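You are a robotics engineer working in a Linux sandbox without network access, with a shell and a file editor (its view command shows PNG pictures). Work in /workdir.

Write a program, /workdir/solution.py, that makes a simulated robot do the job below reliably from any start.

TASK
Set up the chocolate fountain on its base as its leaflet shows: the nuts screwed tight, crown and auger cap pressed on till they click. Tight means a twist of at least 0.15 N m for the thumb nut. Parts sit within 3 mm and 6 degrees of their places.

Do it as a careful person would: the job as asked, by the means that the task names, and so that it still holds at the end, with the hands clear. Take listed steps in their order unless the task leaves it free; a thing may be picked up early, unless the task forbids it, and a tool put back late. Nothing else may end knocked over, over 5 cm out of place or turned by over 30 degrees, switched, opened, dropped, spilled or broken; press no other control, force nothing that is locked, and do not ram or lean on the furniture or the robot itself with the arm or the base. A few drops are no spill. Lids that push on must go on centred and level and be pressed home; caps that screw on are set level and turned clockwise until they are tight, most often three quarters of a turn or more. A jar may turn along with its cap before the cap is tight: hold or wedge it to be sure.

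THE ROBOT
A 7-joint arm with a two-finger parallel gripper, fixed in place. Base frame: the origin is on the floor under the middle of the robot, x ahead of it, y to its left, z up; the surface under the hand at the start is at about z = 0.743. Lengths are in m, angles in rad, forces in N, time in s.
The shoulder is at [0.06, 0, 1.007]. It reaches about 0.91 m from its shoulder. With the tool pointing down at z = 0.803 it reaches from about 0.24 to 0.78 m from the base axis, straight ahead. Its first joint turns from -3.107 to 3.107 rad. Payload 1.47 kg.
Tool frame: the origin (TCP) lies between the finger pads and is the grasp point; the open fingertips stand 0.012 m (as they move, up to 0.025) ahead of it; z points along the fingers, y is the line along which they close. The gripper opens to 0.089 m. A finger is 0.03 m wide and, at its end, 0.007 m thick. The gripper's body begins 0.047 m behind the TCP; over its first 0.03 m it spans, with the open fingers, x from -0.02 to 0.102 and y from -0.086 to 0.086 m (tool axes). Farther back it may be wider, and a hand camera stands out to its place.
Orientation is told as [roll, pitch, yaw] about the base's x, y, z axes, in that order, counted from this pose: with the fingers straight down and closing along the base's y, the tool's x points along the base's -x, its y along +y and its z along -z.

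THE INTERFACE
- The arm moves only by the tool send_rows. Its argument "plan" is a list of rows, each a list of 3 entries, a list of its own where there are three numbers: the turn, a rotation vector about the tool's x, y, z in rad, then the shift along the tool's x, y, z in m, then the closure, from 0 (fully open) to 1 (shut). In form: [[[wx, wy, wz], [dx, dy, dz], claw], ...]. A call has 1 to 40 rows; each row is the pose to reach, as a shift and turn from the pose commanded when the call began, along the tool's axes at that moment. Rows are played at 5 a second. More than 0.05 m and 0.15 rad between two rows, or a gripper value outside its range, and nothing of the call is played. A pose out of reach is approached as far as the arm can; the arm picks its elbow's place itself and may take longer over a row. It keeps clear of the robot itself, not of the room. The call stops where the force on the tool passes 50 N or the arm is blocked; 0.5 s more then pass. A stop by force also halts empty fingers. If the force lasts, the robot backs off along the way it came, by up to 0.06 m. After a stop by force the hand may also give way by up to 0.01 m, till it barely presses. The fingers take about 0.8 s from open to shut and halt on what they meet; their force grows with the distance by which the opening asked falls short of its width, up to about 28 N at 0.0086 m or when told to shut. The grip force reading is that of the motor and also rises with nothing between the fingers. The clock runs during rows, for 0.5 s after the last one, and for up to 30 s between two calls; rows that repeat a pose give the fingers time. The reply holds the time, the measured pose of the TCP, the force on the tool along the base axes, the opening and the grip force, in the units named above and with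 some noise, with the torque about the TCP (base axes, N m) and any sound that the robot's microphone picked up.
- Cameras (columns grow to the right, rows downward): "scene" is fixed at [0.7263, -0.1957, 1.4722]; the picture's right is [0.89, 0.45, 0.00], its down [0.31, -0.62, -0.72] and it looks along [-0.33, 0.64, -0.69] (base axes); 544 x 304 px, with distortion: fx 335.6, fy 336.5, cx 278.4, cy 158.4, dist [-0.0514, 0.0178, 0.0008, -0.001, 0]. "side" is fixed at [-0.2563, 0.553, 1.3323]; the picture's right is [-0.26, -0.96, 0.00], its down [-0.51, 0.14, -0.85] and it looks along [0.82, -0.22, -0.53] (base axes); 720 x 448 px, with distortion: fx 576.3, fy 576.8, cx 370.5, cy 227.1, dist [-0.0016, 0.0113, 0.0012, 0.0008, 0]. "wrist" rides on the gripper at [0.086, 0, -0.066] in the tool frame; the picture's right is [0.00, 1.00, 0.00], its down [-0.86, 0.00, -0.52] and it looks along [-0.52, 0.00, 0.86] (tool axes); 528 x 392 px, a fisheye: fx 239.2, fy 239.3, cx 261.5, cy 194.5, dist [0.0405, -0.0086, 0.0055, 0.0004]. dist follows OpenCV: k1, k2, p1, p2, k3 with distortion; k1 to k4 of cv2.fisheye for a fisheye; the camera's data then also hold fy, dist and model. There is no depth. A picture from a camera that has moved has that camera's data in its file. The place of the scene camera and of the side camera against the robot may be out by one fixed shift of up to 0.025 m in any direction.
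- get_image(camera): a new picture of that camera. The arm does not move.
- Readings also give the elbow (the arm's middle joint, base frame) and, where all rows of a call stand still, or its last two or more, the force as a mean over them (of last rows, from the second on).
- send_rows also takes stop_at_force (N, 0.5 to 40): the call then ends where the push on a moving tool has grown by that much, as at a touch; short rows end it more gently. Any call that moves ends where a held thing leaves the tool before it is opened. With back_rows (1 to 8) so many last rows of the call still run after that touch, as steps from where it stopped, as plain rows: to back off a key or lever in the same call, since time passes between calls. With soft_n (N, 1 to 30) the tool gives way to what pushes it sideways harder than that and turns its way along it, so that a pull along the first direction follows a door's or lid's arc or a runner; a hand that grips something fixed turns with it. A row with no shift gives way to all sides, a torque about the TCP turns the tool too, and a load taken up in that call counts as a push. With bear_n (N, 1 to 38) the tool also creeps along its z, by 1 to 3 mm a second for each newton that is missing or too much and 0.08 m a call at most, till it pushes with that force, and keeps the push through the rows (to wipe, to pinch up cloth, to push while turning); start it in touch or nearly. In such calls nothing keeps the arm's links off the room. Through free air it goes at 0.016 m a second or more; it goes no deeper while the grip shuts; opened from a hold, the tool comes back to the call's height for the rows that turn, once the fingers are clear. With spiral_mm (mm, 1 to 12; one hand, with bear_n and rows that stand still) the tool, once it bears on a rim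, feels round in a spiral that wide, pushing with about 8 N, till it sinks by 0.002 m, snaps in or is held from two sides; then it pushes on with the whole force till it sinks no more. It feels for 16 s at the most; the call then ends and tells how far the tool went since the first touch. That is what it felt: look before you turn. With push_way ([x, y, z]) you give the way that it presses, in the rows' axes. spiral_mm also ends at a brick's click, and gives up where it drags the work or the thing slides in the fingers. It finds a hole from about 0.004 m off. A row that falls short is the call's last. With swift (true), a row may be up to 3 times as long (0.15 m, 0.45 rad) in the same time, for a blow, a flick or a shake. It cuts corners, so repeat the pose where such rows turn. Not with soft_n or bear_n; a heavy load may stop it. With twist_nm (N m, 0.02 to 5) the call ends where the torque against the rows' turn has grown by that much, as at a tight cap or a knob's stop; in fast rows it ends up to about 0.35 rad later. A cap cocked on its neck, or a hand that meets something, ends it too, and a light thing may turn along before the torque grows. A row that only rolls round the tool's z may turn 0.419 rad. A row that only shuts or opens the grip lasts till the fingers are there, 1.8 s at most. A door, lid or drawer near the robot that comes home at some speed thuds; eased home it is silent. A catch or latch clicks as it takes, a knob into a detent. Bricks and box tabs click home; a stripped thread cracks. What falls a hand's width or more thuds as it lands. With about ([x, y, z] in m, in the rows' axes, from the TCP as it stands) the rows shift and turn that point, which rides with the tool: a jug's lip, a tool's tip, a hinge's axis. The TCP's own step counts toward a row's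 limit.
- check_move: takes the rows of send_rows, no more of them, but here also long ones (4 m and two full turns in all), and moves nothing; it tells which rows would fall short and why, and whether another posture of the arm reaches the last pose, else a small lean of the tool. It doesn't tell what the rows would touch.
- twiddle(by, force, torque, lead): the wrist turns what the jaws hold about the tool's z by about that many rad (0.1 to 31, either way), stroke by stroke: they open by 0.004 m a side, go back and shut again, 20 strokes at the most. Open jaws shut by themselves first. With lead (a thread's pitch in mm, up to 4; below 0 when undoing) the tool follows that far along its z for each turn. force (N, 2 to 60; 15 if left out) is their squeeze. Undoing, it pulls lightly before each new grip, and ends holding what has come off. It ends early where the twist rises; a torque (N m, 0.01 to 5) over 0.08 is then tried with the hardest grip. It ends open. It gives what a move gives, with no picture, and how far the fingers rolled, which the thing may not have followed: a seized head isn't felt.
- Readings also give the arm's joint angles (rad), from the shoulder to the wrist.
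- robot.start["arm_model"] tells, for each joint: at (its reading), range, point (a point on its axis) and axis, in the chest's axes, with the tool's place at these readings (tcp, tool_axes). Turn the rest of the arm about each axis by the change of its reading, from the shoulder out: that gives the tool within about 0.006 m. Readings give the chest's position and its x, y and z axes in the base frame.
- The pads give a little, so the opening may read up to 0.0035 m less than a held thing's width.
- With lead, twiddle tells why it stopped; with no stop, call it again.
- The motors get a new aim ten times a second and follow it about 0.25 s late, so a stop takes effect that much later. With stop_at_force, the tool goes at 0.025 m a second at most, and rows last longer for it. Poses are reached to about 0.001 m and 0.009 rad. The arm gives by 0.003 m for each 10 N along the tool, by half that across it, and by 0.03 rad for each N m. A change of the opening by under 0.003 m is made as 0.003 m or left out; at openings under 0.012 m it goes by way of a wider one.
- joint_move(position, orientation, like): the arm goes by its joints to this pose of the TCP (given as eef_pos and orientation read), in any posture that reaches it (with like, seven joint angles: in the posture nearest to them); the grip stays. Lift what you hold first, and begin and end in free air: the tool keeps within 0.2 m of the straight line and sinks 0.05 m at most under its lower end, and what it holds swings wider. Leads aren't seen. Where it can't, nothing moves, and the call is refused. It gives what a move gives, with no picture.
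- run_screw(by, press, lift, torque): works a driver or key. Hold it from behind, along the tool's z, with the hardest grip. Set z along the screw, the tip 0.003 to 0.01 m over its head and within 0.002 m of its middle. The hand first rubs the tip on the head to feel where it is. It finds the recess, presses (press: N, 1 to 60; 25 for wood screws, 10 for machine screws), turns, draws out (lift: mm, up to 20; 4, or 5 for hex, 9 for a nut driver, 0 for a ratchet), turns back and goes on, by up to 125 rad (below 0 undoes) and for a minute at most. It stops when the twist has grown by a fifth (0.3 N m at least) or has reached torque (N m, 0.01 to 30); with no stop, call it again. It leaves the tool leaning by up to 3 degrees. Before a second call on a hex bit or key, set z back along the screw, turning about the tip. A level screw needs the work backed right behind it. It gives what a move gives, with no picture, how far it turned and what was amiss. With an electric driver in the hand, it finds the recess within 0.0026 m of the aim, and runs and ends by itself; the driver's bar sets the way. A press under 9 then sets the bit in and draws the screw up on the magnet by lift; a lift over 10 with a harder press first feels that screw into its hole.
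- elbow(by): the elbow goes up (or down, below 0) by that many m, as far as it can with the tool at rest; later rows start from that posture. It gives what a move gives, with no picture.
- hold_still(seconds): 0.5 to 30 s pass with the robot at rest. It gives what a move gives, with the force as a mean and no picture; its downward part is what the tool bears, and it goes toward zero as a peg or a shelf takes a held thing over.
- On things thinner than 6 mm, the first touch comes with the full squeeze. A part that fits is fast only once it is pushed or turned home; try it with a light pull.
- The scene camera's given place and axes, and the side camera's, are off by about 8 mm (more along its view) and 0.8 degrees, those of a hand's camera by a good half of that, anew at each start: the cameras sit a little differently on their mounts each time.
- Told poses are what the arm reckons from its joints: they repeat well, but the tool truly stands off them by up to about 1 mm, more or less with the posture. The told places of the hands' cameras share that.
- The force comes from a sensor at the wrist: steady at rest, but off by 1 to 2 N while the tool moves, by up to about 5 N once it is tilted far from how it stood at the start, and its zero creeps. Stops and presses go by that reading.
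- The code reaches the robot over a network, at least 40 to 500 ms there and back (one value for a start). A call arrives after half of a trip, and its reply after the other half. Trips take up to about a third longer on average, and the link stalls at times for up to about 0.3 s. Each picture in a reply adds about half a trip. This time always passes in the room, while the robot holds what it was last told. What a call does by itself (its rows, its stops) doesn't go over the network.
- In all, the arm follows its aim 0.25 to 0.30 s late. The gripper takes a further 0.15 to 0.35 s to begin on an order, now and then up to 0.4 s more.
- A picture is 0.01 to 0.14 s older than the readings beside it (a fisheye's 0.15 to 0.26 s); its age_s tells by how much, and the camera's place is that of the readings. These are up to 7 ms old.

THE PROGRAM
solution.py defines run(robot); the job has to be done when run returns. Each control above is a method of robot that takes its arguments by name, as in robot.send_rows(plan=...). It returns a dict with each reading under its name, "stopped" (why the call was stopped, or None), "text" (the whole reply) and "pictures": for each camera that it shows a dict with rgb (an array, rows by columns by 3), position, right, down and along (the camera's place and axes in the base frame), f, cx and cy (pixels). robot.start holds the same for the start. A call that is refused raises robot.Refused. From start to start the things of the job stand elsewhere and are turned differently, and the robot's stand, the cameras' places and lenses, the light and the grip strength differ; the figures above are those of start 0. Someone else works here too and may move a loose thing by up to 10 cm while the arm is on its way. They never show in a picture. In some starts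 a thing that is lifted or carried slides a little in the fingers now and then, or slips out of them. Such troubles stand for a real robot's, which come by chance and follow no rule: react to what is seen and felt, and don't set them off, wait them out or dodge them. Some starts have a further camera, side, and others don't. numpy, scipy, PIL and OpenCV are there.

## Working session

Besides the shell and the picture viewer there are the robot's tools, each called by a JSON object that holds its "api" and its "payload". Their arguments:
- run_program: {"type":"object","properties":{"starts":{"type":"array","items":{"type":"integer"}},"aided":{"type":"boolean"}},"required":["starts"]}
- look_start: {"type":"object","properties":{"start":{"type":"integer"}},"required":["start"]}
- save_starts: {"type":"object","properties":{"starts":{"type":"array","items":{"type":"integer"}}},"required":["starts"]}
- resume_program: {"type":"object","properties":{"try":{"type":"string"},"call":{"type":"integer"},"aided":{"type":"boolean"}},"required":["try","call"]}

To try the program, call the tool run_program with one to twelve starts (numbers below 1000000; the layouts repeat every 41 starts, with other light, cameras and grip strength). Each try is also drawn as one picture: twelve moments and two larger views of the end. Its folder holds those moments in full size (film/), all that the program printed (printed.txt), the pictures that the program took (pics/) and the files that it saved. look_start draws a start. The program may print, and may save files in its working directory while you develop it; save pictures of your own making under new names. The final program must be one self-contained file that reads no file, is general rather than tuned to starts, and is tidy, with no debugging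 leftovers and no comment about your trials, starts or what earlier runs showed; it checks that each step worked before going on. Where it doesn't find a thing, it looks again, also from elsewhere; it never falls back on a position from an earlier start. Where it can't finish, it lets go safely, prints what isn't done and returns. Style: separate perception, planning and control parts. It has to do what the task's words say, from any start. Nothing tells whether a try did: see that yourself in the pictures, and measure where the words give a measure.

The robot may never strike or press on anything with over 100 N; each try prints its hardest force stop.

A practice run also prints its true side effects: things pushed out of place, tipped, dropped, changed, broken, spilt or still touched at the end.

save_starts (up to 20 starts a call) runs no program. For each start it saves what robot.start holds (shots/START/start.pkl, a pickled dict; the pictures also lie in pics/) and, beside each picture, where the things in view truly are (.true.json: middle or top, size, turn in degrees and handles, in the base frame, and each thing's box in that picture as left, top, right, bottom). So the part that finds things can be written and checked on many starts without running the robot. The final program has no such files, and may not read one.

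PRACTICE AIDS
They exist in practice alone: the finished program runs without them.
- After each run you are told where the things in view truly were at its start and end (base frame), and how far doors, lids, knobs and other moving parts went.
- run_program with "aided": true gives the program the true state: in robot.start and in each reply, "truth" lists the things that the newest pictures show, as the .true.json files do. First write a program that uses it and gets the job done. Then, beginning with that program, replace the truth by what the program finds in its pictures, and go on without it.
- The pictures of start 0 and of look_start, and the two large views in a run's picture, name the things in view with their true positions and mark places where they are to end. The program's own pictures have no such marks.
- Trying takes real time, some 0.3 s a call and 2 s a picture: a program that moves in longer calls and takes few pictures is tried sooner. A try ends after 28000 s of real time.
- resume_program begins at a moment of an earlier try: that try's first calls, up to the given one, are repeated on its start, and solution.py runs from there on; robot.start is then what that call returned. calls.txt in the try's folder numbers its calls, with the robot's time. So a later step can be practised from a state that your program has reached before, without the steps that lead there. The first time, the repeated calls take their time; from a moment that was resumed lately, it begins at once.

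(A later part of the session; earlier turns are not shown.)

```bash
cd /workdir && W=140 dev/L 026_start1 | head -34 | sed 's/<[a-z ]*\[[^>]*> -> //' | tail -24;  W=130 dev/L 026_start1 36 62 | grep ' \. ' | head -30
```

```text
 34 67.3 = fit_held <shaft seal [609.6 391.2 845.2] t0.3 s0.53> 0.5283
 34 67.3 = fit_fountain <base [609.9 391.4 815.6] t0.0 y43.1 s0.62> 0.5762
 35 68.8 > lower_to seat[609.9 391.4 815.6] -0.0020 0.0150 [0.0]
 36 71.4 < lower_to h 6.5 cpu0
 36 71.4 > release
 38 74.0 > press [0.6099, 0.3914, 0.8366] 0.0125 38 
 65 109.8 < press False cpu0
 67 112.6 > sits <shaft seal [609.8 392.1 822.1] t0.2 s0.53> seat[609.9 391.4 815.6]
 69 113.7 = fit_fountain <base [610.2 391.2 815.6] t0.0 y43.3 s0.62> 0.6361
 69 113.7 = fit_seated <shaft seal [610.7 391.7 823.8] t0.3 s0.79> 0.7893
 69 113.7 < sits False cpu0
 69 113.7 TROUBLE fit_next the shaft seal does not sit right
 69 113.7 > recover
 71 117.0 > refind_fountain
 77 128.9 = fit_fountain <base [609.9 391.4 815.6] t0.0 y43.2 s0.62> 0.6597
 77 128.9 = fit_fountain <base [609.9 391.4 815.6] t0.0 y43.2 s0.62> 0.6580
 77 128.9 < refind_fountain cpu3
 77 128.9 > sits <shaft seal [610.7 391.7 823.8] t0.3 s0.79> seat[609.9 391.4 815.6]
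 79 132.3 = fit_fountain <base [609.5 390.9 815.6] t0.0 y42.8 s0.62> 0.7139
 79 132.3 = fit_seated <shaft seal [610. 391.3 822.5] t1.0 s0.83> 0.8295
 79 132.3 < sits False cpu0
 79 132.3 < recover cpu3
 79 132.3 > fit_next
 79 132.3 > press [0.6095, 0.3909, 0.8366] 0.0125 38 
 36 71.4 . send 13 {'stop_at_force': 4.0} [608.4 391.9 855.1] F [0. 0.5 0.5] T-0.02 h-176.9 w 20.3 g 6 q [0.1 1.6 0.6] stop
 37 72.6 . send 1 [608.3 391.9 855.1] F [-0.1 0.2 0.1] T-0.02 h-176.9 w 31.1 g 0 q [0.1 1.6 0.6]
 38 74.0 . send 4 [609. 391.2 885.4] F [-0.1 0.1 -0.1] T-0.01 h-176.9 w 31.1 g 0 q [0.1 1.6 0.7]
 39 79.4 . send 20 [610.6 391.5 872.3] F [-0.2 -0.3 0. ] T0.00 h89.9 w 12.1 g 0 q [-0.1 1.1 1.2]
 40 80.7 . send 3 [609.6 391.9 871.3] F [-0.2 -0.1 -0.1] T0.00 h89.9 w 12.1 g 0 q [-0.1 1.1 1.2]
 41 83.1 . send 13 {'stop_at_force': 4.0} [610. 391.8 859. ] F [-0.8 -0.5 1.1] T0.00 h89.9 w 12.1 g 0 q [-0.1 1.1 1.2] s
 42 84.2 . send 2 [610. 391.8 859. ] F [-0.7 -0.3 2.3] T-0.01 h89.9 w 12.1 g 0 q [-0.1 1.1 1.2]
 43 85.2 . send 2 [610. 391.7 859. ] F [-0.1 0.4 4.3] T0.00 h89.9 w 12.1 g 0 q [-0.1 1.1 1.2]
 44 86.2 . send 2 [610.2 392. 858.9] F [-1.4 -0.8 6.2] T0.00 h89.9 w 12.1 g 0 q [-0.1 1.1 1.2]
 45 87.2 . send 2 [610.1 392. 858.9] F [-0.4 -0.6 7.7] T0.00 h89.9 w 12.1 g 0 q [-0.1 1.1 1.2]
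 46 88.2 . send 2 [610.1 392. 858.9] F [-0.9 -1.1 9.1] T-0.01 h89.9 w 12.1 g 1 q [-0.1 1.1 1.2]
 47 89.2 . send 2 [610.1 392. 858.8] F [-1.9 -1.7 11.5] T-0.01 h89.8 w 12.1 g 0 q [-0.1 1.1 1.2]
 48 90.2 . send 2 [610.1 392. 858.8] F [-1.7 -0.8 12.2] T-0.01 h89.9 w 12.1 g 1 q [-0.1 1.1 1.2]
 49 91.3 . send 2 [610. 391.9 858.8] F [-1.5 -0.2 14.4] T-0.01 h89.9 w 12.4 g 0 q [-0.1 1.1 1.2]
 50 92.3 . send 2 [609.8 391.9 858.8] F [-0.6 -0.4 15.4] T0.00 h89.9 w 12.4 g 2 q [-0.1 1.2 1.2]
 51 93.3 . send 2 [610. 391.9 858.8] F [-2.8 -1.2 18.1] T-0.01 h89.9 w 12.1 g 0 q [-0.1 1.1 1.2]
 52 94.3 . send 2 [609.8 391.9 858.7] F [-2.5 -1.8 19.2] T-0.01 h89.9 w 12.4 g 1 q [-0.1 1.2 1.2]
 53 95.3 . send 2 [609.6 391.9 858.7] F [-0.8 -1.1 20.8] T0.00 h89.9 w 12.8 g 2 q [-0.1 1.2 1.1]
 54 96.3 . send 2 [609.7 391.9 858.7] F [-2.2 -1.3 22.4] T0.00 h89.9 w 12.8 g 1 q [-0.1 1.2 1.1]
 55 97.3 . send 2 [609.4 391.9 858.5] F [-0.8 -0.4 22.9] T0.00 h89.9 w 13.1 g 3 q [-0.1 1.2 1.1]
 56 98.3 . send 2 [609.4 391.9 858.5] F [-1.8 -1.2 25.7] T-0.01 h89.9 w 13.1 g 2 q [-0.1 1.2 1.1]
 57 99.4 . send 2 [609.4 391.9 858.5] F [-2.2 -1.7 26.8] T-0.01 h89.9 w 13.1 g 2 q [-0.1 1.2 1.1]
 58 100.4 . send 2 [609.1 391.9 858.4] F [-1. -1. 28.4] T-0.01 h89.9 w 13.7 g 4 q [-0.1 1.2 1.1]
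 59 101.4 . send 2 [609.2 391.9 858.5] F [-2.5 -1.3 29.9] T-0.01 h89.9 w 13.1 g 3 q [-0.1 1.2 1.1]
 60 102.4 . send 2 [609. 391.8 858.4] F [-1.4 -0.8 31.1] T0.00 h89.9 w 13.7 g 4 q [-0.1 1.2 1.1]
 61 103.4 . send 2 [608.9 391.8 858.4] F [-1.6 -1. 32.4] T-0.01 h89.9 w 14.0 g 4 q [-0.1 1.2 1.1]
 62 104.4 . send 2 [608.7 391.7 858.5] F [-1.8 -0.6 34.3] T-0.01 h89.9 w 14.0 g 5 q [-0.1 1.2 1.1]
```

```bash
cd /workdir && W=110 dev/L 026_start1 79 112 | grep -E ' \. |seated' | head -26; for s in 0 2 3 4 5 7 8 10 20; do a=$(grep -m1 '> press' runs/026_start$s/log.txt | awk '{print $1}'); b=$(grep -m1 '< press' runs/026_start$s/log.txt | awk '{print $1}'); echo -n "$s: "; W=130 dev/L 026_start$s $a $b | grep ' \. send 2 ' | sed 's/\[ */[/g' | awk '{printf "%s/%s ", substr($8,1,5), $12}' | tr -d ']' | cut -c1-230; echo; done
```

```text
 79 132.3 = fit_seated <shaft seal [610.7 391.7 823.8] t0.3 s0.79> -> <shaft seal [610. 391.3 822.5] t1.
 80 140.4 . send 29 [609.2 391. 870.9] F [-0.1 -0.5 0. ] T0.01 h90.2 w 12.1 g 0 q [-0.3 1.1 1.2]
 81 143.0 . send 13 {'stop_at_force': 4.0} [609.4 391.2 858.1] F [-0.7 -0.2 0.7] T0.00 h90.2 w 12.1 g 0 
 82 144.0 . send 2 [609.6 391.3 858.1] F [-0.2 -0.2 1.8] T0.00 h90.2 w 12.4 g 0 q [-0.3 1.1 1.2]
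 83 145.1 . send 2 [609.7 391.2 857.7] F [-1.3 -0.9 4.1] T0.00 h90.2 w 12.4 g 1 q [-0.3 1.1 1.2]
 84 146.1 . send 2 [609.3 391.2 857. ] F [-0.4 -1.3 4.7] T0.00 h90.1 w 12.4 g 0 q [-0.3 1.1 1.2]
 85 147.1 . send 2 [609.2 391.1 857. ] F [1.1 0.2 5.2] T0.00 h90.2 w 12.4 g 1 q [-0.3 1.1 1.2]
 86 148.1 . send 2 [609.4 391.2 856.8] F [-2.6 -2.1 8.1] T0.00 h90.2 w 12.4 g 0 q [-0.3 1.1 1.2]
 87 149.1 . send 2 [609.3 391. 855. ] F [ 0.3 -0.8 7.1] T0.00 h90.2 w 12.4 g 1 q [-0.3 1.1 1.2]
 88 150.1 . send 2 [609.2 391. 854.9] F [-0.3 -1.1 9.1] T0.01 h90.2 w 12.4 g 0 q [-0.3 1.1 1.2]
 89 151.1 . send 2 [609.3 391. 854.6] F [-0.9 -1.6 10.3] T0.01 h90.2 w 12.4 g 0 q [-0.3 1.1 1.2]
 90 152.1 . send 2 [609.5 390.9 853.9] F [-1.5 -1.9 11. ] T0.01 h90.2 w 12.4 g 1 q [-0.3 1.1 1.2]
 91 153.2 . send 2 [609.5 390.8 851.8] F [-0.5 -0.7 10.1] T0.00 h90.2 w 12.4 g 1 q [-0.3 1.2 1.2]
 92 154.2 . send 2 [609.3 390.6 850.3] F [-0.9 -0.6 10.4] T0.01 h90.2 w 12.4 g 1 q [-0.3 1.2 1.2]
 93 156.6 . send 9 [609.5 390.7 866.7] F [ 0.1 0. -0.3] T0.00 h90.2 w 12.1 g 0 q [-0.3 1.1 1.2]
 94 158.0 . send 4 [609.4 390.8 896.7] F [-0.1 -0.2 -0.3] T0.00 h90.1 w 12.1 g 0 q [-0.3 1.1 1.3]
 95 159.4 . send 1 [609.4 390.9 896.7] F [ 0. -0.1 -0.3] T0.00 h90.2 w 40.0 g 0 q [-0.3 1.1 1.3]
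 96 160.5 . hold 0 [609.4 390.9 896.7] F [ 0.2 -0.1 -0.2] T0.00 h90.2 w 40.0 g 0 q [-0.3 1.1 1.3]
 97 160.5 = fit_seated <shaft seal [610. 391.3 822.5] t1.0 s0.83> -> <shaft seal [610.7 391.4 816. ] t0.
 98 163.5 . send 9 [450.4 427.9 965.3] F [-0.3 -0.2 -0.1] T0.02 h85.4 w 40.0 g 0 q [-0.4 1.2 1.6]
 99 164.6 . hold 0 [450.5 428. 965.4] F [-0.1 0. -0.2] T0.01 h85.4 w 40.0 g 0 q [-0.4 1.2 1.6]
 101 167.2 . send 6 [450.7 428.5 901.2] F [ 0. -0.6 0. ] T-0.01 h85.4 w 40.0 g 0 q [-0.4 1.4 1.4]
 102 168.3 . hold 0 [450.8 428.4 901.4] F [ 0.1 -0.6 -0.1] T-0.01 h85.4 w 40.0 g 0 q [-0.4 1.4 1.4]
 104 170.9 . send 5 [450.9 428.4 901.3] F [ 0.3 -0.4 -0.2] T-0.01 h84.9 w 40.0 g 0 q [-0.4 1.4 1.4]
 105 173.1 . send 8 {'stop_at_force': 4.0} [450.5 428.4 876. ] F [-0.3 -0.3 -0.2] T0.01 h84.9 w 40.0 g 0 q
 106 174.5 . send 1 [450.5 428.4 876.1] F [-0.3 -0.4 -0.1] T0.01 h84.9 w 25.9 g 28 q [-0.4 1.4 1.3]
0: 857.1/2. 856.8/4.9 856.2/5.5 856.2/6.8 856.1/8.1 854.5/8.2 854.2/8.7 854.2/11.8 853.3/12.4 850.9/10.9 849.7/10.9 

2: 857.4/1.2 857.4/3.6 857.1/5. 855.8/5.5 855.3/8.4 855.1/9.2 854.8/9.5 852./0.8 851./-0.6 

3: 856.5/2.6 856.5/6.7 856.4/7.7 855.4/10.1 855.4/11.2 853.9/10.9 852.5/10.9 850.8/11.2 

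4: 857./-2.6 856.8/6. 855.5/5.8 854.7/6.5 854.6/8.5 852.3/7.8 850.7/7.7 850.1/8.7 

5: 858./-0.2 857.3/4.8 856.8/5.1 856.4/6.3 856.1/9.3 855.8/10.3 854.4/9.9 854.4/12.4 854./-0.6 853.5/15.4 852.3/15. 850.5/14.1 849.6/15.2 

7: 857.9/2.4 857.7/5.7 857.7/7.7 856.2/6.9 856./-0.1 854.7/10.4 854.2/12.1 854.2/14.3 853.9/15.7 851.9/15.9 850.8/15.7 849.5/17.1 

8: 859.2/2.1 859.1/5.3 858.9/7.7 856.7/5.5 856.5/8.7 856.2/10. 855.2/9.9 855.1/13.7 854.1/13.7 853.1/13.8 851.5/13.2 850.3/13.1 

10: 856.3/1.9 856.2/4.3 856.2/5.4 856./-0.4 854.9/7.8 854.4/9.9 854.3/11.4 854.3/12.6 853.7/14.3 852.8/14.1 850.1/11.7 849.6/14.2 

20: 858./-0.1 857.7/4.8 857./0.1 857./0.6 856.5/10. 856./0.3 855.3/12.8 855.3/14.7 855.3/16.4 852.9/16.2 851.4/15.5 850.5/17.1 
```

```bash
cd /workdir && W=150 dev/L 026_start10 1358 1500 | grep -v -E ' \. |view|< travel|fit_fountain' | sed 's/<[a-z ]*\[[^>]*> -> //' | head -30
```

```text
1358 2636.7 = fit_seated <largest tier [635.7 330.2 860.1] t1.0 s0.41> 0.4085
1358 2636.7 < sits False cpu1
1358 2636.7 < recover cpu4
1358 2636.7 > fit_next
1358 2636.7 > pick <largest tier [635.7 330.2 860.1] t1.0 s0.41> seat[636.4 330.6 852. ]
1358 2636.7 > travel P[635.9 316.4 972.7]h91/63 0.0685
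1361 2642.0 = refit <largest tier [636.6 330.1 859.9] t0.5 s0.44> True
1361 2642.0 > travel P[636.7 316.6 927.6]h91/62 0.0685
1364 2645.4 = refit <largest tier [636.8 330.1 859.6] t1.0 s0.48> True
1364 2645.4 > travel P[636.5 316.6 927.3]h91/63
1368 2653.2 TROUBLE pick the fingers did not close on the largest tier
1368 2653.2 > recover
1370 2656.3 < recover cpu0
1370 2656.3 > fit_next
1370 2656.3 > survey [largest tier large tier small tier smallest tier crown auger cap]
1370 2656.3 > travel P[339.5 296.4 960.9]h65/27 0.0888
1373 2661.7 > travel P[467.6 158.5 960.9]h57/27 0.0888
1376 2665.8 > travel P[584.8 34.3 960.9]h39/27 0.0888
1379 2669.7 > travel P[705.5 196.6 960.9]h17/27 0.0888
1382 2673.9 > travel P[496.2 421.8 960.9]h78/27 0.0888
1385 2679.3 > travel P[369.7 372.4 932.5]h89/41 0.0888
1388 2693.4 > travel P[264.4 283.4 932.5]h-7/41 0.0888
1391 2701.6 > travel P[459.6 428.2 932.5]h10/41 0.0888
1394 2706.1 > travel P[655.5 194.1 932.5]h55/41 0.0888
1397 2711.5 > travel P[441.9 23.3 932.5]h44/41 0.0888
1401 2725.2 > travel P[676.5 -1.9 932.5]h36/41 0.0888
1401 2725.2 TROUBLE travel there is no free way
1401 2725.2 < survey [<base [636. 330.7 814.7] t0.0 y-13.0 s0.52> <shaft seal [636. 330.7 814.7] t0.0 s0.66> <auger [636. 330.7 824.7] t0.0 y79.
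1401 2725.2 TROUBLE fit_next the largest tier is not to be found
1401 2725.2 > recover
```

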